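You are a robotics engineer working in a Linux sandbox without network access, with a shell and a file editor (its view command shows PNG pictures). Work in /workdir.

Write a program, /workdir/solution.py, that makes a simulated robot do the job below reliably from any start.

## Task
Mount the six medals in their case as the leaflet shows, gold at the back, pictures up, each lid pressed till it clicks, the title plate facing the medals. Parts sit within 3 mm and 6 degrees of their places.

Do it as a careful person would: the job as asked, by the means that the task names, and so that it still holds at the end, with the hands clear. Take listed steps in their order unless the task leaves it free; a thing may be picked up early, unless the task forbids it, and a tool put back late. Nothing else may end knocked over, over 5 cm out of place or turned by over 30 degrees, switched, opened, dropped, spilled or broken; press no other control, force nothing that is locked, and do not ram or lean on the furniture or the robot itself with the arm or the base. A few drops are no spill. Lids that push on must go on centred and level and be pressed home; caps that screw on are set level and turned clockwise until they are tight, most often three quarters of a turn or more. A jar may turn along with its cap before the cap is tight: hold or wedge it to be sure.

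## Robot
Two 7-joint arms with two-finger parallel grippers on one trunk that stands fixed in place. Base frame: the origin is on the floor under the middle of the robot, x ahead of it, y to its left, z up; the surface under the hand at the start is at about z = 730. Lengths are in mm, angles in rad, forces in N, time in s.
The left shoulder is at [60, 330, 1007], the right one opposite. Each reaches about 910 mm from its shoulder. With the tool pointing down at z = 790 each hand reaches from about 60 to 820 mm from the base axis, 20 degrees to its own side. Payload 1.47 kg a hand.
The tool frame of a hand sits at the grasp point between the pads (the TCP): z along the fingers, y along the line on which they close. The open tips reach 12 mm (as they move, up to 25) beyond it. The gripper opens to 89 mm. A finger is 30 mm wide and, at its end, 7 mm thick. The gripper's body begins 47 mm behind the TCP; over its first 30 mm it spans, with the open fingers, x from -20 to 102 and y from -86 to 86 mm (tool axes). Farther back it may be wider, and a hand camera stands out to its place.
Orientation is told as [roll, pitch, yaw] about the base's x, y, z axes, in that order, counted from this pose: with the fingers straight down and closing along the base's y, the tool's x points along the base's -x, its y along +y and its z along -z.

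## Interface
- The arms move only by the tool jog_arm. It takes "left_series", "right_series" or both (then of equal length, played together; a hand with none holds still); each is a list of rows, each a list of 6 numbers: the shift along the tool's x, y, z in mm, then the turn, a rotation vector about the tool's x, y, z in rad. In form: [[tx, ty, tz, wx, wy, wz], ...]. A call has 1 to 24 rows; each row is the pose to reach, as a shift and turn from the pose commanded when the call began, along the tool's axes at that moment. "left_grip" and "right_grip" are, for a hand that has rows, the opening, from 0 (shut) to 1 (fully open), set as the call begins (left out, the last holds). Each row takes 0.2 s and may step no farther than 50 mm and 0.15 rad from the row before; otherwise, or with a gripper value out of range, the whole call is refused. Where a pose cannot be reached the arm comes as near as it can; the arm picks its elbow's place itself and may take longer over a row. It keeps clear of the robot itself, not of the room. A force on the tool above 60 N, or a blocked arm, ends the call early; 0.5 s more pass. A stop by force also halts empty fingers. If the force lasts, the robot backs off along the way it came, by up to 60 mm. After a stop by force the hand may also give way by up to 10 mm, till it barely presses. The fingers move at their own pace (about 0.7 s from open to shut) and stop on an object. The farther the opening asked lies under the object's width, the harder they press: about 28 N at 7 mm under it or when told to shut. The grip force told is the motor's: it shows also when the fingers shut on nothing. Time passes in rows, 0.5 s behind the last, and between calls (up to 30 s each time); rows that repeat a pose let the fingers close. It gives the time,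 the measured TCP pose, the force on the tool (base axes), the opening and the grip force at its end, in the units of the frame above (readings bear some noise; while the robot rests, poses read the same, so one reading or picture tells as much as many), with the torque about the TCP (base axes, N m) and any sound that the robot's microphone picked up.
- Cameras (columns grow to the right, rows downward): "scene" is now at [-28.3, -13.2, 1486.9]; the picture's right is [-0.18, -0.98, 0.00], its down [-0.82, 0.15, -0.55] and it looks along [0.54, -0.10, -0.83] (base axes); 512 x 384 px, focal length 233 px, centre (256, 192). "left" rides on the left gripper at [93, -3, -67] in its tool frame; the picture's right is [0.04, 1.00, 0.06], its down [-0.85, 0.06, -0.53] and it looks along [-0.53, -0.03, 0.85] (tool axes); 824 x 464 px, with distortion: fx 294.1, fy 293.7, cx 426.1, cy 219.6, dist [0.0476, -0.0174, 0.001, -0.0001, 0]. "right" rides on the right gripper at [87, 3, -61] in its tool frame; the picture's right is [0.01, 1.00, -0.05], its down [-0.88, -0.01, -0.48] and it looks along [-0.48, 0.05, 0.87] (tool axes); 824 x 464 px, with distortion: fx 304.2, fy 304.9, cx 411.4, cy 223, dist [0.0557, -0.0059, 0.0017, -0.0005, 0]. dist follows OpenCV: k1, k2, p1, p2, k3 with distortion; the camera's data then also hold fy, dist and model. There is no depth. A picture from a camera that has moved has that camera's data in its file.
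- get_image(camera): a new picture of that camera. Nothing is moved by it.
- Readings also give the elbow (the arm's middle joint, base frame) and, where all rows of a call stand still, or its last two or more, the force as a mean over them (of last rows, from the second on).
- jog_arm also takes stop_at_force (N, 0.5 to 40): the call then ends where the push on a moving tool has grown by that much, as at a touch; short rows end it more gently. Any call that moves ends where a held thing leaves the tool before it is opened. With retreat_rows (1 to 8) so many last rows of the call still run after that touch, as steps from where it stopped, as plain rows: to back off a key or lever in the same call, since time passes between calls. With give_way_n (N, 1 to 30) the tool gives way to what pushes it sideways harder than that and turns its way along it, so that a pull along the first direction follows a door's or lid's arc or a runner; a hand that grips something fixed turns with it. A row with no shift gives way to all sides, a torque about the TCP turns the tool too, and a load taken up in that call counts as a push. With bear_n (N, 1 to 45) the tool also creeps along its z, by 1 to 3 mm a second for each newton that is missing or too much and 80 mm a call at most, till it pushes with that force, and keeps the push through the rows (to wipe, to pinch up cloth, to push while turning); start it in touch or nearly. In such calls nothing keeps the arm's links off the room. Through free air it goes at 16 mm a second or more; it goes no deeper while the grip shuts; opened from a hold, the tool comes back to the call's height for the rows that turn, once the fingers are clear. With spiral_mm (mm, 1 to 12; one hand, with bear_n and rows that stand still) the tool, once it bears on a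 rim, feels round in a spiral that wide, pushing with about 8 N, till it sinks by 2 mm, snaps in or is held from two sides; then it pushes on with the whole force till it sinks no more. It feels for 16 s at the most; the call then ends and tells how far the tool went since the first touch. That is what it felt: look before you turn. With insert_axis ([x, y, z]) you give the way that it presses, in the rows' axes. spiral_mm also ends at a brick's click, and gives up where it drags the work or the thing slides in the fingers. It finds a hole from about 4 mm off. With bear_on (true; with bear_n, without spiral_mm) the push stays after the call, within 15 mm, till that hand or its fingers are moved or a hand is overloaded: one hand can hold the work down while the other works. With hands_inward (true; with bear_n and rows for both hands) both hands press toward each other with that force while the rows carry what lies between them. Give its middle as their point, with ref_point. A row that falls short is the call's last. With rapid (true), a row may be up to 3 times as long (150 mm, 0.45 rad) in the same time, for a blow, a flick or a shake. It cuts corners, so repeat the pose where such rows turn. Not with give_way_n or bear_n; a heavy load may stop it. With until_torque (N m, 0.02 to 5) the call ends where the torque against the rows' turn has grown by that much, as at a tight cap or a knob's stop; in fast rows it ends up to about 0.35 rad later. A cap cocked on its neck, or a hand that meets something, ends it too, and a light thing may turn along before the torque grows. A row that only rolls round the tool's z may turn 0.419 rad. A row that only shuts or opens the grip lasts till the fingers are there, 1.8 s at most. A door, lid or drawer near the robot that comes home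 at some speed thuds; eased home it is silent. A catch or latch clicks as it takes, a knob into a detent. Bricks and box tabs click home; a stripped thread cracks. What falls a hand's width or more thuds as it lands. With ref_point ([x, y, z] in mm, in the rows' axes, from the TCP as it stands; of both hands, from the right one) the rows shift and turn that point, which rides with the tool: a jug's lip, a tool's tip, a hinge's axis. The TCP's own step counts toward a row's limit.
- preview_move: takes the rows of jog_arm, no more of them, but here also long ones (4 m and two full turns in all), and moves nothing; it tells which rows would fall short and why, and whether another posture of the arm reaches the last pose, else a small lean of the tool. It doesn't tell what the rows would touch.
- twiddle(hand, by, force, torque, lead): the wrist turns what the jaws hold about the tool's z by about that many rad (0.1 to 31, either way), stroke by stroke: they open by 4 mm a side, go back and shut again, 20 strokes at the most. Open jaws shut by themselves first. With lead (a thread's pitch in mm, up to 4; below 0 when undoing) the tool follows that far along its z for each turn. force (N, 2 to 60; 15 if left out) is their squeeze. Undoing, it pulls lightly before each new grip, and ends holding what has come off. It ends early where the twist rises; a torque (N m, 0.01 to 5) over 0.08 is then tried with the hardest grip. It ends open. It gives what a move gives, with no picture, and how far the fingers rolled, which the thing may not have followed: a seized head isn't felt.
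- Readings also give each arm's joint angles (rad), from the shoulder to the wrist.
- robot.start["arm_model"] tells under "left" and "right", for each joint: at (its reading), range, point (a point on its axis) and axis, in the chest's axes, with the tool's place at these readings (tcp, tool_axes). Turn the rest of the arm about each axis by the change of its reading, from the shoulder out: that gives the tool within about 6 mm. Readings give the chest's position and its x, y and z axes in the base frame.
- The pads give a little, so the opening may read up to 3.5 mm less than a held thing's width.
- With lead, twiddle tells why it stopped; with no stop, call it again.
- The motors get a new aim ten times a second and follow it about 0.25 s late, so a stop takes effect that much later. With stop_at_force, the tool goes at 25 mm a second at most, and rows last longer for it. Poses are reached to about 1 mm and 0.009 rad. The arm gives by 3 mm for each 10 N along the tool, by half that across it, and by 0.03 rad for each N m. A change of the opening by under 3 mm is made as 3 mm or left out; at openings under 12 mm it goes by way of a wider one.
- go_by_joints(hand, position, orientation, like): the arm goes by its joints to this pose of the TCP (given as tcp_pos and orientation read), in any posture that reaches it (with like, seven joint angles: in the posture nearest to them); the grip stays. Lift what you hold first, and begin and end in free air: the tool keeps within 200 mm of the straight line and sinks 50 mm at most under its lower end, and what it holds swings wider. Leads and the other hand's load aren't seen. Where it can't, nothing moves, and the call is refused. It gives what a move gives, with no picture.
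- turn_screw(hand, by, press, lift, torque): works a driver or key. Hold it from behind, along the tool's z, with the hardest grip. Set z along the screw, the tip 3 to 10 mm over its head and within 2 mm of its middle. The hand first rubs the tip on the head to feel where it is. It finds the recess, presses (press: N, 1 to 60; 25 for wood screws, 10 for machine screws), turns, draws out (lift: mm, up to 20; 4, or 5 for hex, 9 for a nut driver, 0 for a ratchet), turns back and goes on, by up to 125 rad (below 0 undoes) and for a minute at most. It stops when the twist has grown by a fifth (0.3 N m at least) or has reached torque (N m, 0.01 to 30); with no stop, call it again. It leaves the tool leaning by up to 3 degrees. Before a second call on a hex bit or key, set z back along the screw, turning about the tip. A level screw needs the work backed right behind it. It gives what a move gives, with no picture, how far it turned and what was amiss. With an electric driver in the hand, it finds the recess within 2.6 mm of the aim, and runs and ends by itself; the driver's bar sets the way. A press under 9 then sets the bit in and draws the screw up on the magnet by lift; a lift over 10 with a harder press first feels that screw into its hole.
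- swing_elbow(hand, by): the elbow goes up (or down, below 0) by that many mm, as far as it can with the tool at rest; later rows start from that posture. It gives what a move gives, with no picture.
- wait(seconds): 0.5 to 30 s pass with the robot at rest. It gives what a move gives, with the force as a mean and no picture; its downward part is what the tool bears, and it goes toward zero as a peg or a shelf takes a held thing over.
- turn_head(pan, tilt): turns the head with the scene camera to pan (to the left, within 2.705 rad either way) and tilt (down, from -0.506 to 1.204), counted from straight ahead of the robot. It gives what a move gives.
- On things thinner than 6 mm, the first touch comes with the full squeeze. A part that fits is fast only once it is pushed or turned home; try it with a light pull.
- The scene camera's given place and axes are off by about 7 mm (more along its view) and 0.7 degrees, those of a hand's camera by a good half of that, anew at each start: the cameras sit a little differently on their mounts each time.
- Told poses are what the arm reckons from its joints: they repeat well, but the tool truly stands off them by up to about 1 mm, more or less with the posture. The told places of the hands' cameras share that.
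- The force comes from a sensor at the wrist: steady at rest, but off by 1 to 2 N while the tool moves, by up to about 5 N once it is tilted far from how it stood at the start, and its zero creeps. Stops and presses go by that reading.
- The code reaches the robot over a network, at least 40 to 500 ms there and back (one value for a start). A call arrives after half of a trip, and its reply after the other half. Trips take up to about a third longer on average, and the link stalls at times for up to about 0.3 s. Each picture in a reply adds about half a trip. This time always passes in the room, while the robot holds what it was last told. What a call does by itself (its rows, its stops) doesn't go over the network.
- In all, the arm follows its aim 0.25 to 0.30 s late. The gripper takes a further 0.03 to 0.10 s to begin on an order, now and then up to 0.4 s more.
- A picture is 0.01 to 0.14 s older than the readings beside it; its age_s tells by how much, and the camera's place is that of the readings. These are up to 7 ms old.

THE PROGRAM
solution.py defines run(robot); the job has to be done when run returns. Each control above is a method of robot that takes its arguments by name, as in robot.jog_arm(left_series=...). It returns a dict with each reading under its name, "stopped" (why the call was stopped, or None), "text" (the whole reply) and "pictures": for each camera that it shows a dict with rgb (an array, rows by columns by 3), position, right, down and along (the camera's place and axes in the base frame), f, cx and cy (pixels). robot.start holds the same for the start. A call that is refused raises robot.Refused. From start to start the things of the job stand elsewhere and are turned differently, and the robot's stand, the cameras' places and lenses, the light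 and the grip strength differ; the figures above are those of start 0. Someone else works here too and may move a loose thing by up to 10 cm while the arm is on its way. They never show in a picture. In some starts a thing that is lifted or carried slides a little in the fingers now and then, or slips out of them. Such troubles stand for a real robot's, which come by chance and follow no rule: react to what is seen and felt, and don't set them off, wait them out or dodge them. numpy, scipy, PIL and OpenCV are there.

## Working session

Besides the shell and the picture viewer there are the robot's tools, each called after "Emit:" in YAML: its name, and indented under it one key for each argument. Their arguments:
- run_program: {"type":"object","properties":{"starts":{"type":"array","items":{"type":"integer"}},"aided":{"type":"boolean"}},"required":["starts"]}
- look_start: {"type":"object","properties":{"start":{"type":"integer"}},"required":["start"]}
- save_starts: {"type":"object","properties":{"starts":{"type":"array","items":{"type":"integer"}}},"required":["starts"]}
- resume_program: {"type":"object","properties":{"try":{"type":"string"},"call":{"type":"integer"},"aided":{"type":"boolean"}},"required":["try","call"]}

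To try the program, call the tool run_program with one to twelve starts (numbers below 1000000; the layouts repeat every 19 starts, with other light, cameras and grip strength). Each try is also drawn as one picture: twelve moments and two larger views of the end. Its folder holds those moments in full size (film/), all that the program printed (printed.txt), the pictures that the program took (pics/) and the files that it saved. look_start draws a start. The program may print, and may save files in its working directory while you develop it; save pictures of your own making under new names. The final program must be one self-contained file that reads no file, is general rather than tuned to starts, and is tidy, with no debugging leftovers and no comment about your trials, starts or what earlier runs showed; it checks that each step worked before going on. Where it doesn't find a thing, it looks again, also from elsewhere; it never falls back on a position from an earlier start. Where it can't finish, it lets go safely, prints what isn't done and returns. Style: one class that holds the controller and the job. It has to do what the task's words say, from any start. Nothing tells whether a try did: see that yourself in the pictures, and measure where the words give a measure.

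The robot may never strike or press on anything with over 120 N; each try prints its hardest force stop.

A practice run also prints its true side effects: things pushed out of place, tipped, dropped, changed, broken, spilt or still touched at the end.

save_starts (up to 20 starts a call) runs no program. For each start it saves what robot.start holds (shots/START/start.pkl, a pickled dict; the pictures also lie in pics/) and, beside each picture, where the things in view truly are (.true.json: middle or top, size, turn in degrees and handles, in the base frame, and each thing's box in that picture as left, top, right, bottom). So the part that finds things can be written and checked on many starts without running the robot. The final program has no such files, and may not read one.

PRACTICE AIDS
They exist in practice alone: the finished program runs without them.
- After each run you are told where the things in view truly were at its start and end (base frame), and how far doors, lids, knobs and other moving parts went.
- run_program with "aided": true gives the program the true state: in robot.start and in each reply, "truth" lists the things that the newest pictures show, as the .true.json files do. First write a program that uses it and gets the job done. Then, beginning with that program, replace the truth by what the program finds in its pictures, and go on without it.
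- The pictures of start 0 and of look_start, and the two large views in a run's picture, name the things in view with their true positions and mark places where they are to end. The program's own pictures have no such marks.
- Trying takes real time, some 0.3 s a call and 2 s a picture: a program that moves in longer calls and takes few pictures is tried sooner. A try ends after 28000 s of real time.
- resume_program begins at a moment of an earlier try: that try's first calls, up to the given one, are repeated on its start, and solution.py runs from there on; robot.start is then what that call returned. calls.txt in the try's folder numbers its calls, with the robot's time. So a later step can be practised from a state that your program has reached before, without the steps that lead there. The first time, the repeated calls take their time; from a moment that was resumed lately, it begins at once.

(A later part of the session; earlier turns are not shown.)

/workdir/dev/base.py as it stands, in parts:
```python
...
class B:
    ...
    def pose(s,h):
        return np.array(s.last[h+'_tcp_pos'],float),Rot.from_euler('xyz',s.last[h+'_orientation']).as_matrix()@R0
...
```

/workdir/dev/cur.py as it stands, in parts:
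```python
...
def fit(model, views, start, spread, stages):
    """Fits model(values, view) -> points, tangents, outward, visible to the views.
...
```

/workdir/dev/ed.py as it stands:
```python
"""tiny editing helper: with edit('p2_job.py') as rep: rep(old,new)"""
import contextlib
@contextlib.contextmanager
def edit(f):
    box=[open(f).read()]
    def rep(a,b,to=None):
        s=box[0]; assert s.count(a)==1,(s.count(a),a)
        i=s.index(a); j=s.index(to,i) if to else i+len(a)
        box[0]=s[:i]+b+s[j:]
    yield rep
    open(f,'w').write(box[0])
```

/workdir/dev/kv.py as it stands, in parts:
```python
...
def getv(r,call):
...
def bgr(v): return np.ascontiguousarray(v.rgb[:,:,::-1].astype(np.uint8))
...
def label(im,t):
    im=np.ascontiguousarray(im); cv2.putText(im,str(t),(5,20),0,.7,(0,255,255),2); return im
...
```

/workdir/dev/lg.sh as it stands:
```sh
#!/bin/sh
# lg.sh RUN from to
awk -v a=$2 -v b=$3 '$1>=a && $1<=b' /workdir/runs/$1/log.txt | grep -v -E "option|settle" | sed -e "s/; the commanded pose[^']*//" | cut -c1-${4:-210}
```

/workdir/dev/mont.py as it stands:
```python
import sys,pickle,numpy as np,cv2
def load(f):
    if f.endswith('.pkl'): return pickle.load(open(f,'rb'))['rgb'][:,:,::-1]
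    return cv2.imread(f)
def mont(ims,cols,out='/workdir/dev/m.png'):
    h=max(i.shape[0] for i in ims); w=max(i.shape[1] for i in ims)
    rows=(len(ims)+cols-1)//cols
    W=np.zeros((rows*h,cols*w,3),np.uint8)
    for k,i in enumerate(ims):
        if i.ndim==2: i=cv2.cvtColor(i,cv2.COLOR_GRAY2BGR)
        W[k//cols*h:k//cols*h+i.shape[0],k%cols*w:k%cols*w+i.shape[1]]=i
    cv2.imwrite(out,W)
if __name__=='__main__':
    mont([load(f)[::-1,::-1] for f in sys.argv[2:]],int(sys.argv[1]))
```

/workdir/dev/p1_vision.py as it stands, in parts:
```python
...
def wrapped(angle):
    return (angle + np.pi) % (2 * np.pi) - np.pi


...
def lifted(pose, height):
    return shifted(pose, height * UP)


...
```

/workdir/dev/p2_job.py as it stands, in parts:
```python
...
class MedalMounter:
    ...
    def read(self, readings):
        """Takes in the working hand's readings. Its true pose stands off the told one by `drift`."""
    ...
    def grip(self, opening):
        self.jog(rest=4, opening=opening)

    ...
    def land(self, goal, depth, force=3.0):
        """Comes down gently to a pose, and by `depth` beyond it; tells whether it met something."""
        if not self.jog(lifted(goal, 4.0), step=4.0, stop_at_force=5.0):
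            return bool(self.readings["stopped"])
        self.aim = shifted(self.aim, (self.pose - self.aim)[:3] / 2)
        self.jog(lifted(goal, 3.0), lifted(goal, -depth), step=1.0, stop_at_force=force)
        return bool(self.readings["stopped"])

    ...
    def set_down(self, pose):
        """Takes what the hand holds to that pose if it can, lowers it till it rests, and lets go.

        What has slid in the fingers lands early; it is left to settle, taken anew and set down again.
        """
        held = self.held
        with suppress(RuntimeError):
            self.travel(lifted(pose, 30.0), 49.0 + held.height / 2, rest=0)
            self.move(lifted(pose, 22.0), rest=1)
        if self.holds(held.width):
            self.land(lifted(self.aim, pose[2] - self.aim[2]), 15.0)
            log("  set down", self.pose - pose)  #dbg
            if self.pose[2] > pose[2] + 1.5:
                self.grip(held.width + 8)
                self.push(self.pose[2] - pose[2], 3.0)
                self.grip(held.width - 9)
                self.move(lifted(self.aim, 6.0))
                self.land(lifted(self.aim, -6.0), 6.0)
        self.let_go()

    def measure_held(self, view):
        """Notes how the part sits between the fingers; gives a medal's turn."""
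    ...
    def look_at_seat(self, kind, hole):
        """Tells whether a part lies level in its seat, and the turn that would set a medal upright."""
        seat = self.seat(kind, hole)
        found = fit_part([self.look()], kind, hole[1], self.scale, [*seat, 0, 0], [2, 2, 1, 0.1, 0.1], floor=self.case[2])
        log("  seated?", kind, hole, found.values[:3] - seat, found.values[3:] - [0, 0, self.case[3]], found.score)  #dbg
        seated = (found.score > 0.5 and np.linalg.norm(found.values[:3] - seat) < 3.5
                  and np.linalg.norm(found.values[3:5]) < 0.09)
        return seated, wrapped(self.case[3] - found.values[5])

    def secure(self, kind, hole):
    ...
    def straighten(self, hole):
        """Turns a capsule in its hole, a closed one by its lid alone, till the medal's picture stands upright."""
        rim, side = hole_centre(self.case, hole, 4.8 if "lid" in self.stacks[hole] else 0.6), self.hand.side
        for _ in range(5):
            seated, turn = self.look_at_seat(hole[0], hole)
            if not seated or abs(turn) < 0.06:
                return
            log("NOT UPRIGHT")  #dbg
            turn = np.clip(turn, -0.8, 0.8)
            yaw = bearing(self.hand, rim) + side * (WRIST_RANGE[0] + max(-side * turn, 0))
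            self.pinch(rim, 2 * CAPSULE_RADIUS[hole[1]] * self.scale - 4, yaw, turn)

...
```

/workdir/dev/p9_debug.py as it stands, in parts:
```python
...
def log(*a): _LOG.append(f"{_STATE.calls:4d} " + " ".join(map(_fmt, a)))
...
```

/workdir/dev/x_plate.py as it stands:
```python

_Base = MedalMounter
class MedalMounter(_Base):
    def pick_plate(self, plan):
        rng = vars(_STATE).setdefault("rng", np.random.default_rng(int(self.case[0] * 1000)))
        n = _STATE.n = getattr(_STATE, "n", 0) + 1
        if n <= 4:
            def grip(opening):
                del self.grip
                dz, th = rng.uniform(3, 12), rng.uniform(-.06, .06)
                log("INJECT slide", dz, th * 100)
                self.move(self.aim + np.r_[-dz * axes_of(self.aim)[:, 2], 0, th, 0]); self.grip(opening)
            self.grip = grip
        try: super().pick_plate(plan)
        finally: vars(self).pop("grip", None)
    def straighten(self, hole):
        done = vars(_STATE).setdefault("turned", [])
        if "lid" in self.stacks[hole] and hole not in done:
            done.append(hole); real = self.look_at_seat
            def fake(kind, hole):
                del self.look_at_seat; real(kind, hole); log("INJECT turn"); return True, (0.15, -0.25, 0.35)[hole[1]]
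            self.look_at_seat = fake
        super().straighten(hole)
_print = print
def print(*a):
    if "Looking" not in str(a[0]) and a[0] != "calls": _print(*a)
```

```bash
cd /workdir/dev && cp p1_vision.py p1_v016.bak && cp p2_job.py p2_v016.bak
python3 - <<'E'
from ed import edit
with edit("p2_job.py") as rep:
    rep('''                self.land(lifted(self.aim, -6.0), 6.0)
        self.let_go()
''','''                self.land(lifted(self.aim, -6.0), 6.0)
            self.grip(held.width + 4)
        self.let_go()
''')
    rep('''        What has slid in the fingers lands early; it is left to settle, taken anew and set down again.
''','''        What has slid in the fingers lands early; it is left to settle, taken anew and set down again.
        The fingers open only a little at first, so that it cannot topple.
''')
    rep('''        return seated, wrapped(self.case[3] - found.values[5])
''','''        return seated, wrapped(self.case[3] - found.values[5]) * (seated or found.score > 0.58)
''')
    rep('''            seated, turn = self.look_at_seat(hole[0], hole)
            if not seated or abs(turn) < 0.06:
''','''            _, turn = self.look_at_seat(hole[0], hole)
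            if abs(turn) < 0.06:
''')
E
sed -i 's/if n <= 4:/if n <= 8:/' x_plate.py
cat >> x_plate.py <<'E'
_Base2 = MedalMounter
class MedalMounter(_Base2):
    def let_go(self):
        log("let go from", self.opening, self.force)
        super().let_go()
E
cat p1_vision.py p2_job.py p9_debug.py x_plate.py > ../solution.py; python3 -c "import ast;ast.parse(open('/workdir/solution.py').read())"; cat st.py
```

```text
"""st.py RUN: outliers and statistics of a batch"""
import sys,glob,re,numpy as np
np.set_printoptions(suppress=True,precision=2,linewidth=200)
num=lambda s:[float(x) for x in re.findall(r'-?\d+\.\d+',s)]
S={}
for d in sorted(glob.glob(f'/workdir/runs/{sys.argv[1]}_*'),key=lambda d:int(d.split('start')[1])):
    s=d.split('start')[1]; kind=None; out=[]
    for l in open(d+'/log.txt'):
        w=l.split()
        if len(w)<2: continue
        if w[1]=='inspect':
            kind=w[2]; m=re.search(r'score=([\d.]+)',l)
            if m: S.setdefault('inspect '+kind,[]).append([float(m[1])])
        k='medal' if kind in('gold','silver') else kind
        if w[1]=='held' and w[2]!='plate':
            v=num(l); S.setdefault('held '+k,[]).append(v)
            if abs(v[0])>1.3 or abs(v[2])>1.3 or np.hypot(v[3],v[4])>.07 or v[6]<.6: out.append(f'{w[0]} held {k} {v[0]},{v[2]} tilt {np.hypot(v[3],v[4]):.2f} s{v[6]}')
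        if w[1]=='seated?': S.setdefault('seated '+k,[]).append(num(l))
        if w[1]=='landed' and w[2]!='plate': v=num(l); S.setdefault('landed '+k,[]).append(v[:4])
        if w[1]=='felt': S.setdefault('felt',[]).append(num(l))
        if w[1]=='gripped' and len(num(l))==8: S.setdefault('gripped '+k,[]).append(num(l)[:2])
        if w[1]=='case': S.setdefault('case',[]).append(num(l))
        if w[1]=='pressed' and 'True' in l: S.setdefault('click',[]).append([float(w[2])])
        if w[1] in('TROUBLE','NOT'): out.append(' '.join(w)[:75])
    print(s,'; '.join(out))
if len(sys.argv)>2:
    for k in sorted(S): a=np.array(S[k]); print(k,len(a),'lo',np.percentile(a,2,0),'hi',np.percentile(a,98,0))
```

Emit:
run_program:
  starts: [237,223,218,198,204,123]
  aided: true

```text
start 237: the program ran to its end; ended at 2175 s after 1216 calls; force stops 0; side effects: none; picture: runs/019_start237/film.png
truly, at the start (base frame, mm): large capsule middle [774.0, 363.0, 753.0], turned 10.0 degrees; large gold medal middle [545.0, 220.0, 758.0], turned -101.0 degrees; large capsule middle [691.0, -249.0, 753.0], turned -77.0 degrees; large silver medal middle [612.0, -325.0, 758.0], turned 75.0 degrees; medium capsule middle [484.0, 327.0, 753.0], turned -10.0 degrees; medium gold medal middle [561.0, 139.0, 758.0], turned 102.0 degrees; medium capsule middle [489.0, 160.0, 753.0], turned 60.0 degrees; medium silver medal middle [603.0, -240.0, 758.0], turned 110.0 degrees; small capsule middle [756.0, -440.0, 753.0], turned -77.0 degrees; small gold medal middle [535.0, 306.0, 758.0], turned 98.0 degrees; small capsule middle [650.0, 212.0, 753.0], turned -81.0 degrees; small silver medal middle [617.0, -409.0, 758.0], turned 85.0 degrees; title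 plate middle [564.0, -34.0, 765.0], turned 101.0 degrees; large capsule lid middle [800.0, -321.0, 751.0], turned 164.0 degrees; large capsule lid middle [612.0, 282.0, 751.0], turned 131.0 degrees; medium capsule lid middle [857.0, -375.0, 751.0], turned -9.0 degrees
truly, at the end (base frame, mm): large capsule middle [712.0, 41.0, 766.0], turned -4.0 degrees; large gold medal middle [712.0, 41.0, 769.0], turned -84.0 degrees; large capsule middle [638.0, 32.0, 766.0], turned -59.0 degrees; large silver medal middle [637.0, 32.0, 769.0], turned -84.0 degrees; medium capsule middle [720.0, -38.0, 766.0], turned -27.0 degrees; medium gold medal middle [721.0, -38.0, 769.0], turned -84.0 degrees; medium capsule middle [647.0, -47.0, 766.0], turned 60.0 degrees; medium silver medal middle [647.0, -47.0, 769.0], turned -83.0 degrees; small capsule middle [729.0, -112.0, 766.0], turned -54.0 degrees; small gold medal middle [729.0, -111.0, 769.0], turned -82.0 degrees; small capsule middle [655.0, -120.0, 766.0], turned -84.0 degrees; small silver medal middle [656.0, -120.0, 769.0], turned -82.0 degrees; title plate middle [604.0, 158.0, 749.0], turned -84.0 degrees; large capsule lid middle [638.0, 32.0, 772.0], turned -171.0 degrees; large capsule lid middle [712.0, 41.0, 772.0], turned 124.0 degrees; medium capsule lid middle [720.0, -38.0, 772.0], turned 10.0 degrees
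Not done: title plate

start 223: the program ran to its end; ended at 1959 s after 958 calls; force stops 0; side effects: none; picture: runs/019_start223/film.png
truly, at the start (base frame, mm): large capsule middle [591.0, 338.0, 756.0], turned 101.0 degrees; large gold medal middle [583.0, -284.0, 761.0], turned -85.0 degrees; large capsule middle [783.0, -293.0, 756.0], turned 92.0 degrees; large silver medal middle [524.0, 261.0, 761.0], turned 68.0 degrees; medium capsule middle [453.0, 301.0, 756.0], turned -51.0 degrees; medium gold medal middle [573.0, -199.0, 761.0], turned -87.0 degrees; medium capsule middle [447.0, 172.0, 752.0], turned -74.0 degrees; medium silver medal middle [532.0, 177.0, 761.0], turned -97.0 degrees; small capsule middle [719.0, -368.0, 756.0], turned -120.0 degrees; small gold medal middle [596.0, -369.0, 761.0], turned 81.0 degrees; small capsule middle [749.0, 390.0, 756.0], turned -77.0 degrees; small silver medal middle [508.0, 341.0, 761.0], turned 116.0 degrees; title plate middle [511.0, -29.0, 767.0], turned 106.0 degrees; large capsule lid middle [601.0, 224.0, 754.0], turned 87.0 degrees; large capsule lid middle [682.0, -215.0, 754.0], turned 171.0 degrees; medium capsule lid middle [845.0, -341.0, 754.0], turned 34.0 degrees
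truly, at the end (base frame, mm): large capsule middle [684.0, 80.0, 769.0], turned 87.0 degrees; large gold medal middle [684.0, 79.0, 771.0], turned -84.0 degrees; large capsule middle [611.0, 71.0, 769.0], turned 116.0 degrees; large silver medal middle [612.0, 71.0, 771.0], turned -84.0 degrees; medium capsule middle [694.0, 0.0, 769.0], turned -63.0 degrees; medium gold medal middle [694.0, 0.0, 771.0], turned -85.0 degrees; medium capsule middle [621.0, -8.0, 769.0], turned 10.0 degrees; medium silver medal middle [621.0, -7.0, 771.0], turned -83.0 degrees; small capsule middle [702.0, -72.0, 769.0], turned -99.0 degrees; small gold medal middle [702.0, -72.0, 771.0], turned -81.0 degrees; small capsule middle [630.0, -80.0, 769.0], turned -102.0 degrees; small silver medal middle [630.0, -79.0, 771.0], turned -84.0 degrees; title plate middle [744.0, 11.0, 786.0], turned -83.0 degrees; large capsule lid middle [684.0, 80.0, 774.0], turned 85.0 degrees; large capsule lid middle [611.0, 71.0, 774.0], turned -161.0 degrees; medium capsule lid middle [694.0, 0.0, 774.0], turned 52.0 degrees
The medals and the title plate are mounted.

start 218: the program ran to its end; ended at 1390 s after 777 calls; force stops 0; side effects: none; picture: runs/019_start218/film.png
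truly, at the start (base frame, mm): large capsule middle [774.0, 363.0, 753.0], turned 10.0 degrees; large gold medal middle [545.0, 220.0, 758.0], turned -101.0 degrees; large capsule middle [691.0, -249.0, 753.0], turned -77.0 degrees; large silver medal middle [612.0, -325.0, 758.0], turned 75.0 degrees; medium capsule middle [484.0, 326.0, 753.0], turned -10.0 degrees; medium gold medal middle [561.0, 139.0, 758.0], turned 102.0 degrees; medium capsule middle [489.0, 160.0, 753.0], turned 60.0 degrees; medium silver medal middle [603.0, -240.0, 758.0], turned 110.0 degrees; small capsule middle [756.0, -440.0, 753.0], turned -77.0 degrees; small gold medal middle [535.0, 306.0, 758.0], turned 98.0 degrees; small capsule middle [650.0, 212.0, 753.0], turned -81.0 degrees; small silver medal middle [617.0, -409.0, 758.0], turned 85.0 degrees; title plate middle [564.0, -34.0, 765.0], turned 101.0 degrees; large capsule lid middle [800.0, -321.0, 751.0], turned 164.0 degrees; large capsule lid middle [612.0, 282.0, 751.0], turned 131.0 degrees; medium capsule lid middle [857.0, -375.0, 751.0], turned -9.0 degrees
truly, at the end (base frame, mm): large capsule middle [709.0, 42.0, 766.0], turned -5.0 degrees; large gold medal middle [709.0, 41.0, 769.0], turned -84.0 degrees; large capsule middle [636.0, 33.0, 766.0], turned -59.0 degrees; large silver medal middle [636.0, 33.0, 769.0], turned -84.0 degrees; medium capsule middle [718.0, -38.0, 766.0], turned -19.0 degrees; medium gold medal middle [718.0, -38.0, 769.0], turned -84.0 degrees; medium capsule middle [644.0, -46.0, 766.0], turned 61.0 degrees; medium silver medal middle [644.0, -46.0, 769.0], turned -84.0 degrees; small capsule middle [726.0, -111.0, 766.0], turned -52.0 degrees; small gold medal middle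 [726.0, -111.0, 769.0], turned -84.0 degrees; small capsule middle [653.0, -119.0, 766.0], turned -85.0 degrees; small silver medal middle [653.0, -120.0, 769.0], turned -81.0 degrees; title plate middle [769.0, -28.0, 783.0], turned -84.0 degrees; large capsule lid middle [636.0, 33.0, 772.0], turned -171.0 degrees; large capsule lid middle [709.0, 42.0, 772.0], turned 124.0 degrees; medium capsule lid middle [718.0, -38.0, 772.0], turned 2.0 degrees
The medals and the title plate are mounted.

start 198: the program ran to its end; ended at 2329 s after 1279 calls; force stops 0; side effects: none; picture: runs/019_start198/film.png
truly, at the start (base frame, mm): large capsule middle [780.0, 84.0, 746.0], turned 12.0 degrees; large gold medal middle [538.0, -352.0, 750.0], turned 100.0 degrees; large capsule middle [512.0, 103.0, 746.0], turned 68.0 degrees; large silver medal middle [586.0, 184.0, 750.0], turned 107.0 degrees; medium capsule middle [611.0, -379.0, 746.0], turned 137.0 degrees; medium gold medal middle [574.0, 100.0, 750.0], turned -73.0 degrees; medium capsule middle [816.0, 169.0, 746.0], turned 84.0 degrees; medium silver medal middle [548.0, -272.0, 750.0], turned -73.0 degrees; small capsule middle [739.0, -288.0, 746.0], turned 111.0 degrees; small gold medal middle [530.0, -421.0, 750.0], turned 77.0 degrees; small capsule middle [606.0, -482.0, 746.0], turned 71.0 degrees; small silver medal middle [590.0, 264.0, 750.0], turned -108.0 degrees; title plate middle [534.0, -80.0, 757.0], turned 85.0 degrees; large capsule lid middle [691.0, -355.0, 744.0], turned 9.0 degrees; large capsule lid middle [629.0, -267.0, 744.0], turned 174.0 degrees; medium capsule lid middle [759.0, -447.0, 744.0], turned 80.0 degrees
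truly, at the end (base frame, mm): large capsule middle [704.0, -22.0, 758.0], turned 7.0 degrees; large gold medal middle [704.0, -22.0, 760.0], turned -95.0 degrees; large capsule middle [634.0, -15.0, 758.0], turned 67.0 degrees; large silver medal middle [634.0, -14.0, 760.0], turned -95.0 degrees; medium capsule middle [697.0, -97.0, 758.0], turned -134.0 degrees; medium gold medal middle [697.0, -98.0, 760.0], turned -95.0 degrees; medium capsule middle [626.0, -91.0, 758.0], turned 42.0 degrees; medium silver medal middle [626.0, -90.0, 760.0], turned -95.0 degrees; small capsule middle [690.0, -168.0, 758.0], turned -128.0 degrees; small gold medal middle [690.0, -168.0, 760.0], turned -94.0 degrees; small capsule middle [619.0, -162.0, 758.0], turned 117.0 degrees; small silver medal middle [619.0, -162.0, 760.0], turned -93.0 degrees; title plate middle [627.0, -290.0, 742.0], turned -95.0 degrees; large capsule lid middle [704.0, -22.0, 763.0], turned 27.0 degrees; large capsule lid middle [634.0, -15.0, 763.0], turned -177.0 degrees; medium capsule lid middle [697.0, -97.0, 763.0], turned 107.0 degrees
truly, parts that move: library seal press lever turns from 0 (shut) to 26 (open) degrees: -0 at the start, -0 to -0 on the way, -0 at the end; library seal press seal die slides from 0 (shut) to 16 (open) mm: -0 at the start, -0 to -0 on the way, -0 at the end
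Not done: title plate

start 204: the program ran to its end; ended at 1345 s after 742 calls; force stops 0; side effects: none; picture: runs/019_start204/film.png
truly, at the start (base frame, mm): large capsule middle [591.0, 338.0, 756.0], turned 101.0 degrees; large gold medal middle [583.0, -284.0, 761.0], turned -85.0 degrees; large capsule middle [783.0, -293.0, 756.0], turned 92.0 degrees; large silver medal middle [524.0, 261.0, 761.0], turned 68.0 degrees; medium capsule middle [453.0, 301.0, 756.0], turned -51.0 degrees; medium gold medal middle [573.0, -199.0, 761.0], turned -87.0 degrees; medium capsule middle [447.0, 172.0, 752.0], turned -74.0 degrees; medium silver medal middle [532.0, 177.0, 761.0], turned -97.0 degrees; small capsule middle [719.0, -368.0, 756.0], turned -120.0 degrees; small gold medal middle [596.0, -369.0, 761.0], turned 81.0 degrees; small capsule middle [749.0, 390.0, 756.0], turned -77.0 degrees; small silver medal middle [508.0, 341.0, 761.0], turned 116.0 degrees; title plate middle [511.0, -29.0, 767.0], turned 106.0 degrees; large capsule lid middle [601.0, 224.0, 754.0], turned 87.0 degrees; large capsule lid middle [682.0, -215.0, 754.0], turned 171.0 degrees; medium capsule lid middle [845.0, -341.0, 754.0], turned 34.0 degrees
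truly, at the end (base frame, mm): large capsule middle [684.0, 79.0, 769.0], turned 87.0 degrees; large gold medal middle [684.0, 79.0, 771.0], turned -83.0 degrees; large capsule middle [612.0, 70.0, 769.0], turned 117.0 degrees; large silver medal middle [612.0, 71.0, 771.0], turned -82.0 degrees; medium capsule middle [694.0, 1.0, 769.0], turned -62.0 degrees; medium gold medal middle [693.0, 1.0, 771.0], turned -82.0 degrees; medium capsule middle [621.0, -8.0, 769.0], turned 22.0 degrees; medium silver medal middle [620.0, -8.0, 771.0], turned -82.0 degrees; small capsule middle [702.0, -72.0, 769.0], turned -105.0 degrees; small gold medal middle [703.0, -72.0, 771.0], turned -82.0 degrees; small capsule middle [630.0, -80.0, 769.0], turned -102.0 degrees; small silver medal middle [630.0, -80.0, 771.0], turned -82.0 degrees; title plate middle [744.0, 11.0, 786.0], turned -83.0 degrees; large capsule lid middle [684.0, 79.0, 774.0], turned 85.0 degrees; large capsule lid middle [612.0, 70.0, 774.0], turned -162.0 degrees; medium capsule lid middle [694.0, 1.0, 774.0], turned 57.0 degrees
The medals and the title plate are mounted.

start 123: the program ran to its end; ended at 1345 s after 813 calls; force stops 0; side effects: none; picture: runs/019_start123/film.png
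truly, at the start (base frame, mm): large capsule middle [774.0, 363.0, 753.0], turned 10.0 degrees; large gold medal middle [545.0, 220.0, 758.0], turned -101.0 degrees; large capsule middle [691.0, -249.0, 753.0], turned -77.0 degrees; large silver medal middle [612.0, -325.0, 758.0], turned 75.0 degrees; medium capsule middle [484.0, 327.0, 753.0], turned -10.0 degrees; medium gold medal middle [561.0, 139.0, 758.0], turned 102.0 degrees; medium capsule middle [489.0, 160.0, 753.0], turned 60.0 degrees; medium silver medal middle [603.0, -240.0, 758.0], turned 110.0 degrees; small capsule middle [756.0, -440.0, 753.0], turned -77.0 degrees; small gold medal middle [535.0, 306.0, 758.0], turned 98.0 degrees; small capsule middle [650.0, 212.0, 753.0], turned -81.0 degrees; small silver medal middle [617.0, -409.0, 758.0], turned 85.0 degrees; title plate middle [564.0, -34.0, 765.0], turned 101.0 degrees; large capsule lid middle [800.0, -321.0, 751.0], turned 164.0 degrees; large capsule lid middle [612.0, 282.0, 751.0], turned 131.0 degrees; medium capsule lid middle [857.0, -375.0, 751.0], turned -9.0 degrees
truly, at the end (base frame, mm): large capsule middle [712.0, 42.0, 766.0], turned -5.0 degrees; large gold medal middle [713.0, 43.0, 769.0], turned -83.0 degrees; large capsule middle [638.0, 33.0, 766.0], turned -59.0 degrees; large silver medal middle [638.0, 34.0, 769.0], turned -83.0 degrees; medium capsule middle [721.0, -38.0, 766.0], turned -23.0 degrees; medium gold medal middle [721.0, -39.0, 769.0], turned -84.0 degrees; medium capsule middle [647.0, -47.0, 766.0], turned 62.0 degrees; medium silver medal middle [647.0, -47.0, 769.0], turned -83.0 degrees; small capsule middle [729.0, -113.0, 766.0], turned -48.0 degrees; small gold medal middle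 [729.0, -113.0, 769.0], turned -84.0 degrees; small capsule middle [656.0, -120.0, 766.0], turned -83.0 degrees; small silver medal middle [656.0, -119.0, 769.0], turned -81.0 degrees; title plate middle [771.0, -29.0, 783.0], turned -83.0 degrees; large capsule lid middle [638.0, 33.0, 772.0], turned -173.0 degrees; large capsule lid middle [712.0, 42.0, 772.0], turned 125.0 degrees; medium capsule lid middle [721.0, -38.0, 772.0], turned 7.0 degrees
The medals and the title plate are mounted.
```

```bash
cd /workdir/dev && for s in 237 223 218 198 204 123; do echo "== $s"; awk '/plate edge/{p=1} p' ../runs/019_start$s/log.txt | grep "INJECT\|felt plate\|set down\|let go\|TROUBLE\|TRUE title.* \([4-9]\|[0-9][0-9]\)$" | cut -c1-90 | awk '/title plate.* 90$/{n++} n<2' | sed 's/  */ /g; s/TROUBLE the title plate/T/' | head -44 | tr '\n' ';'; echo; done
```

```text
== 237
 100 let go from 54.00 [0.00 0.50 0.20]; 119 let go from 38.30 [0.00 0.50 0.50]; 142 set down [-0.23 0.10 1.68 -0.001 0.003 0.000]; 149 let go from 42.40 [0.30 -0.10 -0.10]; 169 let go from 38.10 [-0.30 0.40 0.30]; 190 let go from 45.60 [0.00 0.10 0.40]; 211 set down [-0.28 0.06 1.61 -0.000 0.006 0.001]; 218 let go from 50.50 [0.20 0.00 0.30]; 238 let go from 46.40 [0.20 0.50 0.90]; 259 let go from 53.20 [0.70 -0.40 0.50]; 281 let go from 34.80 [0.30 0.00 1.20]; 289 TROUBLE stopped in row 2 (left hand): the held thing left the tool; the commanded pos; 290 let go from 44.80 [-1.80 0.30 0.10]; 314 let go from 42.40 [0.20 0.10 0.60]; 336 set down [-0.30 -0.39 0.61 -0.004 -0.001 0.005]; 337 let go from 30.80 [0.10 -0.30 0.10]; 357 let go from 26.70 [-0.40 0.70 0.40]; 378 let go from 34.80 [0.10 0.90 0.00]; 400 let go from 42.90 [0.10 1.10 0.30]; 421 let go from 26.70 [-0.10 0.90 0.20]; 441 let go from 38.10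 [-0.20 0.50 0.50]; 451 INJECT turn; 455 let go from 38.10 [-0.30 0.40 -0.20]; 462 let go from 38.10 [-0.50 0.40 -0.10]; 481 let go from 54.00 [-0.70 0.20 0.50]; 491 INJECT turn; 495 let go from 54.00 [-0.50 0.30 0.10]; 502 let go from 54.00 [0.40 0.90 1.40]; 521 let go from 45.60 [-0.30 0.50 0.90]; 531 INJECT turn; 535 let go from 45.60 [0.20 0.30 0.40]; 542 let go from 45.60 [-0.40 0.20 0.40]; 563 set down [0.22 -0.31 2.98 0.000 -0.007 -0.004]; 570 let go from 50.80 [-0.60 -0.20 0.50]; 588 let go from 45.60 [-0.70 0.30 0.80]; 598 INJECT turn; 602 let go from 46.40 [-0.10 0.20 1.40]; 609 let go from 46.40 [-0.50 0.40 0.30]; 630 let go from 38.30 [0.00 0.20 0.90]; 640 INJECT turn; 644 let go from 38.30 [0.30 0.10 0.20]; 651 let go from 38.30 [0.90 0.10 0.10]; 670 let go from 54.00 [0.20 0.00 0.30]; 680 INJECT turn;
== 223
 100 let go from 37.60 [-0.10 0.20 0.80]; 119 let go from 53.20 [-0.10 -0.50 0.70]; 133 TROUBLE a part was no longer where it had been ; 134 let go from 58.00 [-0.40 0.10 0.20]; 158 let go from 45.60 [0.00 -0.20 0.10]; 177 let go from 52.80 [-0.20 0.00 -0.10]; 196 let go from 38.00 [-0.30 -0.10 0.30]; 215 let go from 45.60 [0.00 0.00 0.10]; 236 let go from 34.40 [-0.10 0.40 0.40]; 256 let go from 42.00 [0.30 -0.20 0.50]; 279 let go from 26.80 [0.00 -0.10 0.80]; 284 TROUBLE it found no way there; nothing moved Traceback (most recent call last):; 285 let go from 33.20 [0.30 0.20 0.20]; 311 let go from 34.40 [-0.50 0.40 0.00]; 332 let go from 42.00 [0.30 0.20 -0.30]; 353 let go from 26.80 [0.10 0.20 0.00]; 373 let go from 52.40 [-0.40 0.00 0.60]; 384 INJECT turn; 388 let go from 53.60 [0.10 0.00 -0.30]; 395 let go from 53.60 [-0.10 -0.30 -0.20]; 414 let go from 38.00 [-0.20 -0.10 0.40]; 426 INJECT turn; 430 let go from 37.60 [-0.10 -0.20 -0.20]; 437 let go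 from 38.00 [-0.30 -0.40 0.00]; 458 let go from 52.80 [-0.20 0.30 1.10]; 470 INJECT turn; 474 let go from 53.20 [-0.30 0.20 0.00]; 481 let go from 53.20 [-0.20 0.00 0.40]; 500 let go from 38.00 [-0.30 0.50 0.60]; 513 INJECT turn; 517 let go from 37.60 [-0.30 0.10 -0.20]; 524 let go from 37.60 [0.00 0.40 -0.10]; 543 let go from 45.20 [-0.20 0.30 0.40]; 555 INJECT turn; 559 let go from 45.20 [-0.60 0.20 -0.20]; 566 let go from 45.20 [-0.40 0.00 0.20]; 587 set down [0.22 0.02 3.67 0.001 0.000 -0.006]; 594 let go from 49.20 [-0.40 -0.20 -0.50]; 612 let go from 45.60 [-0.10 -0.20 0.40]; 623 INJECT turn; 627 let go from 45.60 [-0.10 0.00 0.10]; 634 let go from 45.60 [0.00 -0.60 2.90]; 648 INJECT slide 6.08 1.53; 656 felt plate [0.22 0.11 -5.79 -0.005 0.004 0.002];
== 218
 100 let go from 54.10 [0.40 0.50 0.60]; 119 let go from 38.40 [0.40 0.10 0.40]; 142 set down [-0.13 -0.29 1.35 -0.003 0.000 0.002]; 143 let go from 42.30 [0.00 0.10 -0.50]; 163 let go from 38.00 [0.30 0.00 0.60]; 184 let go from 45.50 [0.20 0.00 0.00]; 205 set down [0.17 0.23 1.74 0.002 -0.002 0.006]; 212 let go from 49.90 [0.20 0.20 -0.20]; 232 let go from 45.50 [0.60 0.00 0.40]; 253 let go from 53.10 [0.30 0.50 -0.10]; 274 let go from 34.70 [0.00 0.70 -0.40]; 295 let go from 42.30 [-0.30 0.60 -0.10]; 317 set down [0.00 0.19 0.72 0.000 0.003 -0.002]; 318 let go from 30.80 [0.40 0.50 -0.60]; 338 let go from 26.90 [0.00 0.10 0.40]; 359 let go from 34.70 [0.20 0.20 0.50]; 381 let go from 42.80 [0.00 0.40 0.60]; 402 let go from 26.90 [0.00 0.20 0.90]; 422 let go from 38.00 [0.10 0.50 1.10]; 433 INJECT turn; 437 let go from 38.00 [0.00 0.80 0.20]; 444 let go from 38.00 [0.10 0.60 0.30]; 463 let go from 54.10 [0.00 0.70 1.00]; 474 INJECT turn; 478 let go from 54.10 [-0.10 0.20 2.00]; 485 let go from 54.10 [0.00 0.50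 2.90]; 504 let go from 45.50 [0.20 0.50 0.70]; 515 INJECT turn; 519 let go from 45.50 [0.20 0.40 0.30]; 526 let go from 45.50 [-0.10 0.40 0.10]; 547 set down [-0.73 -0.13 3.54 0.002 -0.006 0.001]; 554 let go from 50.80 [-0.10 -0.10 0.30]; 572 let go from 45.50 [-0.20 0.00 0.90]; 583 INJECT turn; 587 let go from 46.50 [-0.30 -0.20 -0.10]; 594 let go from 46.50 [-0.60 -0.20 2.20]; 615 let go from 38.40 [-0.70 0.90 -0.30]; 628 INJECT turn; 632 let go from 38.00 [-0.30 0.60 -1.10]; 639 let go from 38.40 [-0.30 1.10 -1.30]; 658 let go from 54.10 [-0.40 0.80 0.10]; 670 INJECT turn; 674 let go from 54.10 [0.60 1.00 -0.40]; 681 let go from 54.10 [0.20 1.00 -0.30];
== 198
 101 let go from 44.10 [-1.20 0.20 6.90]; 108 let go from 45.10 [-0.10 -0.20 0.50]; 113 TROUBLE stopped in row 3 (right hand): the force on the tool changed by as much as wa; 114 let go from 63.30 [-1.20 -0.30 1.40]; 131 let go from 44.80 [0.00 -0.30 0.60]; 136 TROUBLE stopped in row 3 (right hand): the force on the tool changed by as much as wa; 137 let go from 62.60 [-1.50 -0.30 0.80]; 162 set down [-0.54 0.31 5.64 -0.003 -0.000 0.000]; 169 let go from 48.30 [0.00 -0.50 0.70]; 187 let go from 44.10 [0.10 -0.30 0.90]; 203 TROUBLE in insert ove; 203 TROUBLE stopped in row 7 (right hand): the held thing left the tool; the commanded po; 204 let go from 28.70 [-0.10 -0.40 0.00]; 227 TROUBLE in insert ve; 227 let go from 27.60 [-0.20 -0.40 0.20]; 246 let go from 36.40 [-0.40 -0.30 1.00]; 268 let go from 51.40 [0.30 0.10 0.40]; 289 set down [-0.13 -0.75 2.56 0.002 0.001 0.001]; 296 let go from 55.60 [-0.10 0.00 -0.20]; 314 let go from 50.80 [0.40 -0.10 0.90]; 335 set down [-0.01 0.05 3.35 -0.008 0.004 0.004]; 342 let go from 47.90 [0.00 0.00 -0.10]; 360 let go from 44.10 [0.40 0.20 0.70]; 381 let go from 33.20 [-0.10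 -0.30 0.70]; 402 let go from 40.90 [0.10 -0.70 0.80]; 423 let go from 25.90 [0.10 -0.50 0.70]; 443 let go from 33.20 [0.40 -0.50 0.50]; 451 let go from 40.20 [1.20 -0.40 3.40]; 474 let go from 40.90 [0.70 0.10 0.80]; 494 set down [0.45 0.10 -0.57 -0.003 -0.000 -0.005]; 495 let go from 29.00 [1.00 -0.20 0.00]; 515 let go from 25.90 [0.00 -0.40 0.70]; 535 let go from 51.10 [0.00 -0.40 0.70]; 545 INJECT turn; 549 let go from 51.40 [0.30 -0.30 0.00]; 556 let go from 51.40 [0.30 0.60 2.70]; 575 let go from 51.10 [0.20 -0.30 1.10]; 585 INJECT turn; 589 let go from 51.40 [0.70 -0.90 0.50]; 596 let go from 51.40 [0.10 -0.40 0.30]; 615 let go from 44.40 [0.30 0.10 0.60]; 625 INJECT turn; 629 let go from 44.10 [0.20 -0.20 -0.10]; 636 let go from 43.80 [0.20 -0.20 -0.10];
== 204
 100 let go from 37.70 [-0.60 0.00 0.50]; 119 let go from 53.30 [-0.20 0.20 0.60]; 128 TROUBLE a part was not where it had been seen ; 129 let go from 74.90 [0.00 0.20 -0.10]; 153 let go from 45.10 [-0.20 0.20 -0.10]; 172 let go from 52.80 [-0.30 0.00 0.10]; 191 let go from 37.90 [0.00 0.00 0.20]; 210 let go from 45.60 [0.10 0.20 0.50]; 231 let go from 34.30 [-0.90 0.00 0.80]; 239 let go from 40.30 [-0.90 0.70 3.30]; 258 let go from 42.00 [-0.80 0.00 1.00]; 281 let go from 26.40 [-0.70 0.10 1.10]; 289 let go from 34.30 [-0.90 -0.40 3.70]; 310 let go from 34.10 [-0.10 -0.10 0.20]; 331 let go from 42.00 [0.30 0.00 0.10]; 353 let go from 26.90 [0.00 -0.10 0.00]; 373 let go from 52.30 [0.10 -0.10 0.40]; 384 INJECT turn; 388 let go from 53.30 [0.10 -0.20 0.00]; 395 let go from 53.50 [0.20 -0.20 -0.20]; 414 let go from 37.90 [-0.20 -0.10 0.30]; 426 INJECT turn; 430 let go from 37.90 [-0.30 -0.20 -0.20]; 437 let go from 37.90 [0.00 -0.20 0.00]; 458 let go from 52.80 [-1.10 -0.20 0.50]; 469 INJECT turn; 473 let go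 from 53.30 [-1.00 0.20 0.00]; 480 let go from 53.30 [-1.10 -0.20 0.10]; 499 let go from 37.90 [-0.90 -0.10 0.80]; 510 INJECT turn; 514 let go from 37.20 [-0.90 -0.20 0.10]; 521 let go from 37.20 [-1.40 0.00 2.90]; 540 let go from 45.10 [-1.10 0.20 0.90]; 551 INJECT turn; 555 let go from 45.10 [-0.70 -0.20 0.30]; 562 let go from 45.10 [-1.20 0.00 0.00]; 583 set down [0.40 0.09 3.43 -0.001 -0.003 -0.001]; 590 let go from 49.70 [-1.40 0.10 0.00]; 608 let go from 45.60 [-0.80 -0.40 1.10]; 620 INJECT turn; 624 let go from 45.60 [-0.90 -0.30 0.20]; 631 let go from 45.60 [-1.20 -0.30 -0.10]; 645 INJECT slide 3.88 2.43; 653 felt plate [-0.01 0.03 -3.64 0.002 -0.005 0.002];
== 123
 100 let go from 54.10 [0.00 -0.10 0.50]; 119 let go from 38.40 [-0.10 -0.40 0.60]; 142 set down [-0.50 0.92 1.82 -0.008 -0.002 -0.003]; 149 let go from 42.20 [0.20 -0.30 0.10]; 169 let go from 38.10 [0.30 0.00 0.60]; 190 let go from 45.40 [-0.50 -0.40 0.80]; 211 set down [0.80 -0.38 1.99 0.004 -0.004 0.002]; 218 let go from 50.60 [-0.40 -0.30 0.20]; 238 let go from 46.40 [0.50 0.50 0.50]; 259 let go from 53.10 [-0.30 0.00 1.10]; 281 let go from 34.90 [0.10 -0.10 1.40]; 301 let go from 42.20 [-0.20 -0.10 1.10]; 323 set down [0.17 -0.05 0.62 -0.005 -0.003 0.002]; 324 let go from 30.70 [-0.30 -0.40 0.30]; 344 let go from 26.90 [0.30 -0.30 0.60]; 352 let go from 34.90 [1.20 0.10 3.00]; 372 let go from 34.90 [0.10 -0.20 0.60]; 394 let go from 42.90 [0.40 -0.10 0.50]; 415 let go from 26.90 [0.30 0.20 0.60]; 423 let go from 34.90 [-0.10 0.50 3.30]; 442 let go from 38.10 [0.30 0.20 0.90]; 453 INJECT turn; 457 let go from 38.10 [0.30 0.30 -0.10]; 464 let go from 38.10 [0.50 -0.10 0.00]; 483 let go from 54.10 [0.20 -0.10 0.20]; 494 INJECT turn; 498 let go from 54.10 [0.10 0.10 0.00]; 505 let go from 54.10 [0.50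 -0.30 -0.60]; 515 TROUBLE a part was no longer where it had been ; 516 let go from 58.20 [0.30 0.00 -0.20]; 540 let go from 45.40 [0.30 0.20 0.40]; 551 INJECT turn; 555 let go from 45.40 [0.00 0.10 -0.30]; 562 let go from 46.10 [0.00 0.10 -0.50]; 583 set down [-0.48 0.22 3.37 0.000 0.002 0.001]; 590 let go from 50.90 [-0.10 0.20 -0.40]; 608 let go from 45.40 [0.30 0.20 0.40]; 618 INJECT turn; 622 let go from 46.40 [0.20 0.10 -0.20]; 629 let go from 46.40 [0.10 0.10 -0.60]; 651 let go from 38.10 [-0.60 0.70 3.50]; 662 INJECT turn; 666 let go from 38.10 [-0.10 0.40 0.90]; 673 let go from 38.40 [0.00 0.10 0.90];
```

```bash
cd /workdir/dev && cat > pl.py <<'E'
"""pl.py RUN: compact plate history"""
import sys,glob,re
for d in sorted(glob.glob(f'/workdir/runs/{sys.argv[1]}_*')):
    L=open(d+'/log.txt').read().split('\n'); out=[]; on=False
    for l in L:
        w=l.split()
        if 'pick plate' in l:
            on=True; v=re.findall(r'-?\d+\.\d+',l); out.append(f'\n  {w[0]} pick {w[3][0]} p{float(v[4]):.2f} fit({v[13] if len(v)>13 else None},{v[14] if len(v)>13 else None},{v[15] if len(v)>13 else None})')
        if not on: continue
        v=re.findall(r'-?\d+\.\d+',l)
        if 'INJECT' in l: out.append('inj'+v[0])
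        if 'felt plate' in l: out.append('felt'+v[2])
        if 'landed plate' in l: out.append('L')
        if 'pushed plate' in l: out.append('pushed'+v[2])
        if 'set down' in l: out.append('down'+v[2])
        if 'let go' in l: out.append(f'{w[0]}go'+v[0])
        if 'TRUE title' in l and int(w[-1])>4:
            out.append(f'{w[0]}TILT'+w[-1])
            if int(w[-1])>80: break
        if 'TROUBLE' in l and 'slid' not in l: out.append(l[13:70])
    print(d[-12:],' '.join(out))
E
python3 pl.py 019; grep -A25 "284 TROUBLE" ../runs/019_start223/log.txt | cut -c1-150 | grep -v "\^" | head -30; ./lg.sh 019_start223 278 284 | grep -v "option\|TRUE"
```

```text
019_start123 
  726 pick l p0.00 fit(0.02,-0.05,0.31) inj9.11 down9.78 741go8.00 
  752 pick l p0.90 fit(0.24,-0.08,1.74) inj8.82 felt-8.97 down9.70 772go8.00 
  788 pick l p0.90 fit(0.58,-4.74,-8.24) inj9.38 felt0.14 L L pushed9.80 805go3.80 809go89.00
019_start198 
  793 pick r p-0.30 fit(-0.95,0.51,0.12) inj4.67 stopped in row 4 (right hand): the held thing left the to 799go0.00 
  823 pick r p-0.30 fit(-0.14,0.30,0.48) inj8.64 felt-10.54 down9.09 843go8.00 
  860 pick r p-0.30 fit(-1.34,-0.88,0.66) inj7.53 felt-9.04 down8.51 880go8.00 
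  897 pick r p-0.30 fit(-1.15,-1.10,0.66) inj5.39 felt-5.29 down5.04 917go8.00 
  934 pick r p-0.30 fit(-1.24,-0.33,0.12) inj3.08 felt-5.87 down9.49 948TILT8 954go8.00 
  971 pick r p-0.30 fit(-1.50,-0.83,0.30) inj11.71 felt-11.15 down10.89 990go8.00 
  1007 pick r p-0.30 fit(-1.31,-0.77,0.48) inj9.09 felt-9.53 down8.94 1027go8.00 
  1044 pick r p-0.30 fit(-1.09,-0.74,0.12) inj8.95 felt-8.29 down8.04 1064go8.00 1065TILT10 1066TILT90
019_start204 
  644 pick l p-0.30 fit(-0.51,1.80,-0.05) inj3.88 felt-3.64 down3.31 666go7.90 
  682 pick l p0.45 fit(0.28,-0.52,-0.70) inj10.33 felt-8.33 down9.00 701go7.90 
  717 pick l p0.45 fit(0.40,0.09,-0.39) inj3.64 felt-2.03 L L pushed10.27 734go4.10 738go88.30
019_start218 
  693 pick l p0.00 fit(0.55,0.27,-0.08) inj5.76 down8.08 708go8.10 
  719 pick l p0.90 fit(0.12,-0.83,0.55) inj7.37 felt-5.46 down5.50 740go8.10 
  756 pick l p0.90 fit(-0.26,-5.27,-8.35) inj8.54 felt3.88 L pushed9.87 769go3.90 773go88.80
019_start223 
  647 pick l p-0.30 fit(0.03,0.63,0.00) inj6.08 felt-5.79 down6.43 668go8.00 
  684 pick l p0.45 fit(0.05,-0.40,0.00) inj4.16 felt-5.91 down5.05 705go8.00 
  721 pick l p0.45 fit(0.27,-0.58,0.29) inj11.04 felt-10.28 down14.16 734TILT5 740go8.00 
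  756 pick l p0.45 fit(0.20,0.02,0.00) inj6.48 felt-7.41 down9.60 776go8.00 
  792 pick l p0.45 fit(-0.15,-0.42,0.00) inj5.27 felt-5.71 down5.01 813go8.00 
  829 pick l p0.45 fit(0.08,-0.60,0.29) inj9.17 felt-8.93 down8.94 849go8.00 
  865 pick l p0.45 fit(-0.17,-0.22,0.00) inj11.67 felt-15.37 down13.36 884go8.00 
  900 pick l p0.45 fit(-0.35,-0.44,0.00) inj5.23 felt-4.76 down4.61 921go8.00 
  937 pick l p0.45 fit(-0.37,-0.25,0.29) felt-0.21 L pushed9.81 949go4.00 953go88.40
019_start237 
  703 pick l p0.00 fit(0.00,-0.02,0.26) inj11.59 down11.92 717go8.10 
  728 pick l p0.90 fit(0.29,-0.73,1.04) inj4.47 felt-4.68 down3.32 749go8.10 
  765 pick l p0.90 fit(-0.02,0.18,2.02) inj11.09 felt-7.56 down8.43 785go8.10 
  801 pick l p0.90 fit(-0.02,0.16,2.03) inj8.03 felt-5.95 down5.40 822go8.10 
  838 pick l p0.90 fit(-0.16,-0.43,2.02) inj4.68 felt-4.95 down4.74 859go8.10 
  875 pick l p0.90 fit(0.21,-0.02,1.37) inj10.91 felt-6.51 down7.23 895TILT5 895go8.10 896TILT11 897TILT90
 284 TROUBLE it found no way there; nothing moved Traceback (most recent call last):
  File "solution.py", line 1662, in persist
    if step(*arguments):
  File "solution.py", line 1469, in mount_next
    self.inspect(part)
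  File "solution.py", line 1085, in inspect
    self.use_nearer_hand(part.centre)
  File "solution.py", line 912, in use_nearer_hand
    self.use(self.nearer_hand(point))
  File "solution.py", line 906, in use
    self.park()
  File "solution.py", line 899, in park
    self.read(self.robot.go_by_joints(hand=hand.name, position=[400.0, hand.side * across, 1040.0],
                                      orientation=[0.0, 0.0, hand.side * 0.6], like=ELBOW_UP))
  File "solution.py", line 1730, in call
    t = _time.time(); r = getattr(s._r, n)(**k); _STATE.calls += 1; _STATE.cost[n] = round(_STATE.cost.get(n, 0) + _time.time() - t, 1)
 279   landed gold (gold 2) [0.18 0.20 -3.24] tips 0.15 [0.00 -0.10 0.80]
 279 let go from 26.80 [0.00 -0.10 0.80]
 282   seated? gold (gold 2) [0.44 0.09 -0.07] [0.00 0.01 0.01] 0.92
 283   seated? gold (gold 2) [1.06 0.15 -0.75] [0.01 0.00 0.01] 0.92
 284 TROUBLE it found no way there; nothing moved Traceback (most recent call last):
```

```bash
cd /workdir/dev && cat kv.py; grep -h "felt plate" ../runs/019_start237/log.txt ../runs/019_start198/log.txt ../runs/019_start223/log.txt | awk '{printf $1" "}'; grep -h "held plate" ../runs/016_start19[01]/log.txt
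```

```text
"""kv.py RUN call call ... : montage of kept views (cropped round the fingers with -c)"""
import sys,glob,pickle,os
from cur import *
import cur
from mont import mont
def rundir(r): return glob.glob(f'/workdir/runs/{r}*')[0] if not os.path.isdir(f'/workdir/runs/{r}') else f'/workdir/runs/{r}'
_C={}
def kept(r):
    if r not in _C:
        d=rundir(r); K=pickle.load(open(d+'/kept.pkl','rb'))
        F=sorted([f for f in glob.glob(d+'/pics/*.png') if 'scene' not in f and '/000_' not in f],key=lambda f:int(os.path.basename(f).split('_')[0]))
        _C[r]={k[0]:(k,f) for k,f in zip(K,F)}
    return _C[r]
def getv(r,call):
    K=kept(r); call=max(c for c in K if c<=call); (c,name,v,op,state),f=K[call]
    rgb=cv2.imread(f)[:,:,::-1].astype(np.float32)
    view=SimpleNamespace(**v,rgb=rgb,layers={},free=np.pad(np.ones(np.subtract(rgb.shape[:2],8),np.uint8),4))
    view=without(view,*(from_tool(view.pose,s) for s in finger_solids(op)))
    job=MedalMounter.__new__(MedalMounter); vars(job).update(copy.deepcopy(state)); job.readings={name+'_grip_width':op}
    job.hand=[h for h in job.hands if h.name==name][0]
    if 'board' not in state: job.board=job.case; job.held=job.hand.held; job.obstacles=[]; job.mishaps=0
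    return view,job,job.hand
def bgr(v): return np.ascontiguousarray(v.rgb[:,:,::-1].astype(np.uint8))
def crop(v,im,point,half=(110,130),k=2,pts=()):
    c=project(v,np.array(point,float)); M=np.array([[-k,0,k*(c[0]+half[1])],[0,-k,k*(c[1]+half[0])]])
    o=cv2.warpAffine(im,M,(int(2*half[1]*k),int(2*half[0]*k)),flags=cv2.INTER_CUBIC)
    for P,col in pts:
        for u in (project(v,P) if P.shape[1]==3 else P): cv2.circle(o,tuple(np.round(M@np.r_[u,1]).astype(int).tolist()),1,col,-1)
    return o
def label(im,t):
    im=np.ascontiguousarray(im); cv2.putText(im,str(t),(5,20),0,.7,(0,255,255),2); return im
if __name__=='__main__':
    a=sys.argv[1:]; c='-c' in a; a=[x for x in a if x!='-c']; ims=[]
    for n in a[1:]:
        v,j,h=getv(a[0],int(n))
        ims.append(label(crop(v,bgr(v),from_tool(v.pose,np.array([0,0,30.])),k=1.5) if c else bgr(v)[::-1,::-1],n))
    mont(ims,4 if c else 2)
736 773 809 846 883 831 868 905 942 978 1015 1052 656 692 728 764 800 837 872 908 944  508   held plate [-0.70 -0.90 -0.00]
 525   held plate [-0.40 -0.10 -0.00]
```

```bash
cd /workdir/dev && cat > t44.py <<'E'
from kv import *
ims=[]
for r,c in (('016_start190',508),('019_start198',1052),('019_start223',944),('019_start237',883)):
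    v,j,h=getv(r,c); ims.append(label(bgr(v)[::-1,::-1],f'{r} {v.pose[4]:.2f}'))
mont(ims,2)
E
python3 t44.py
```

```text
(no output)
```

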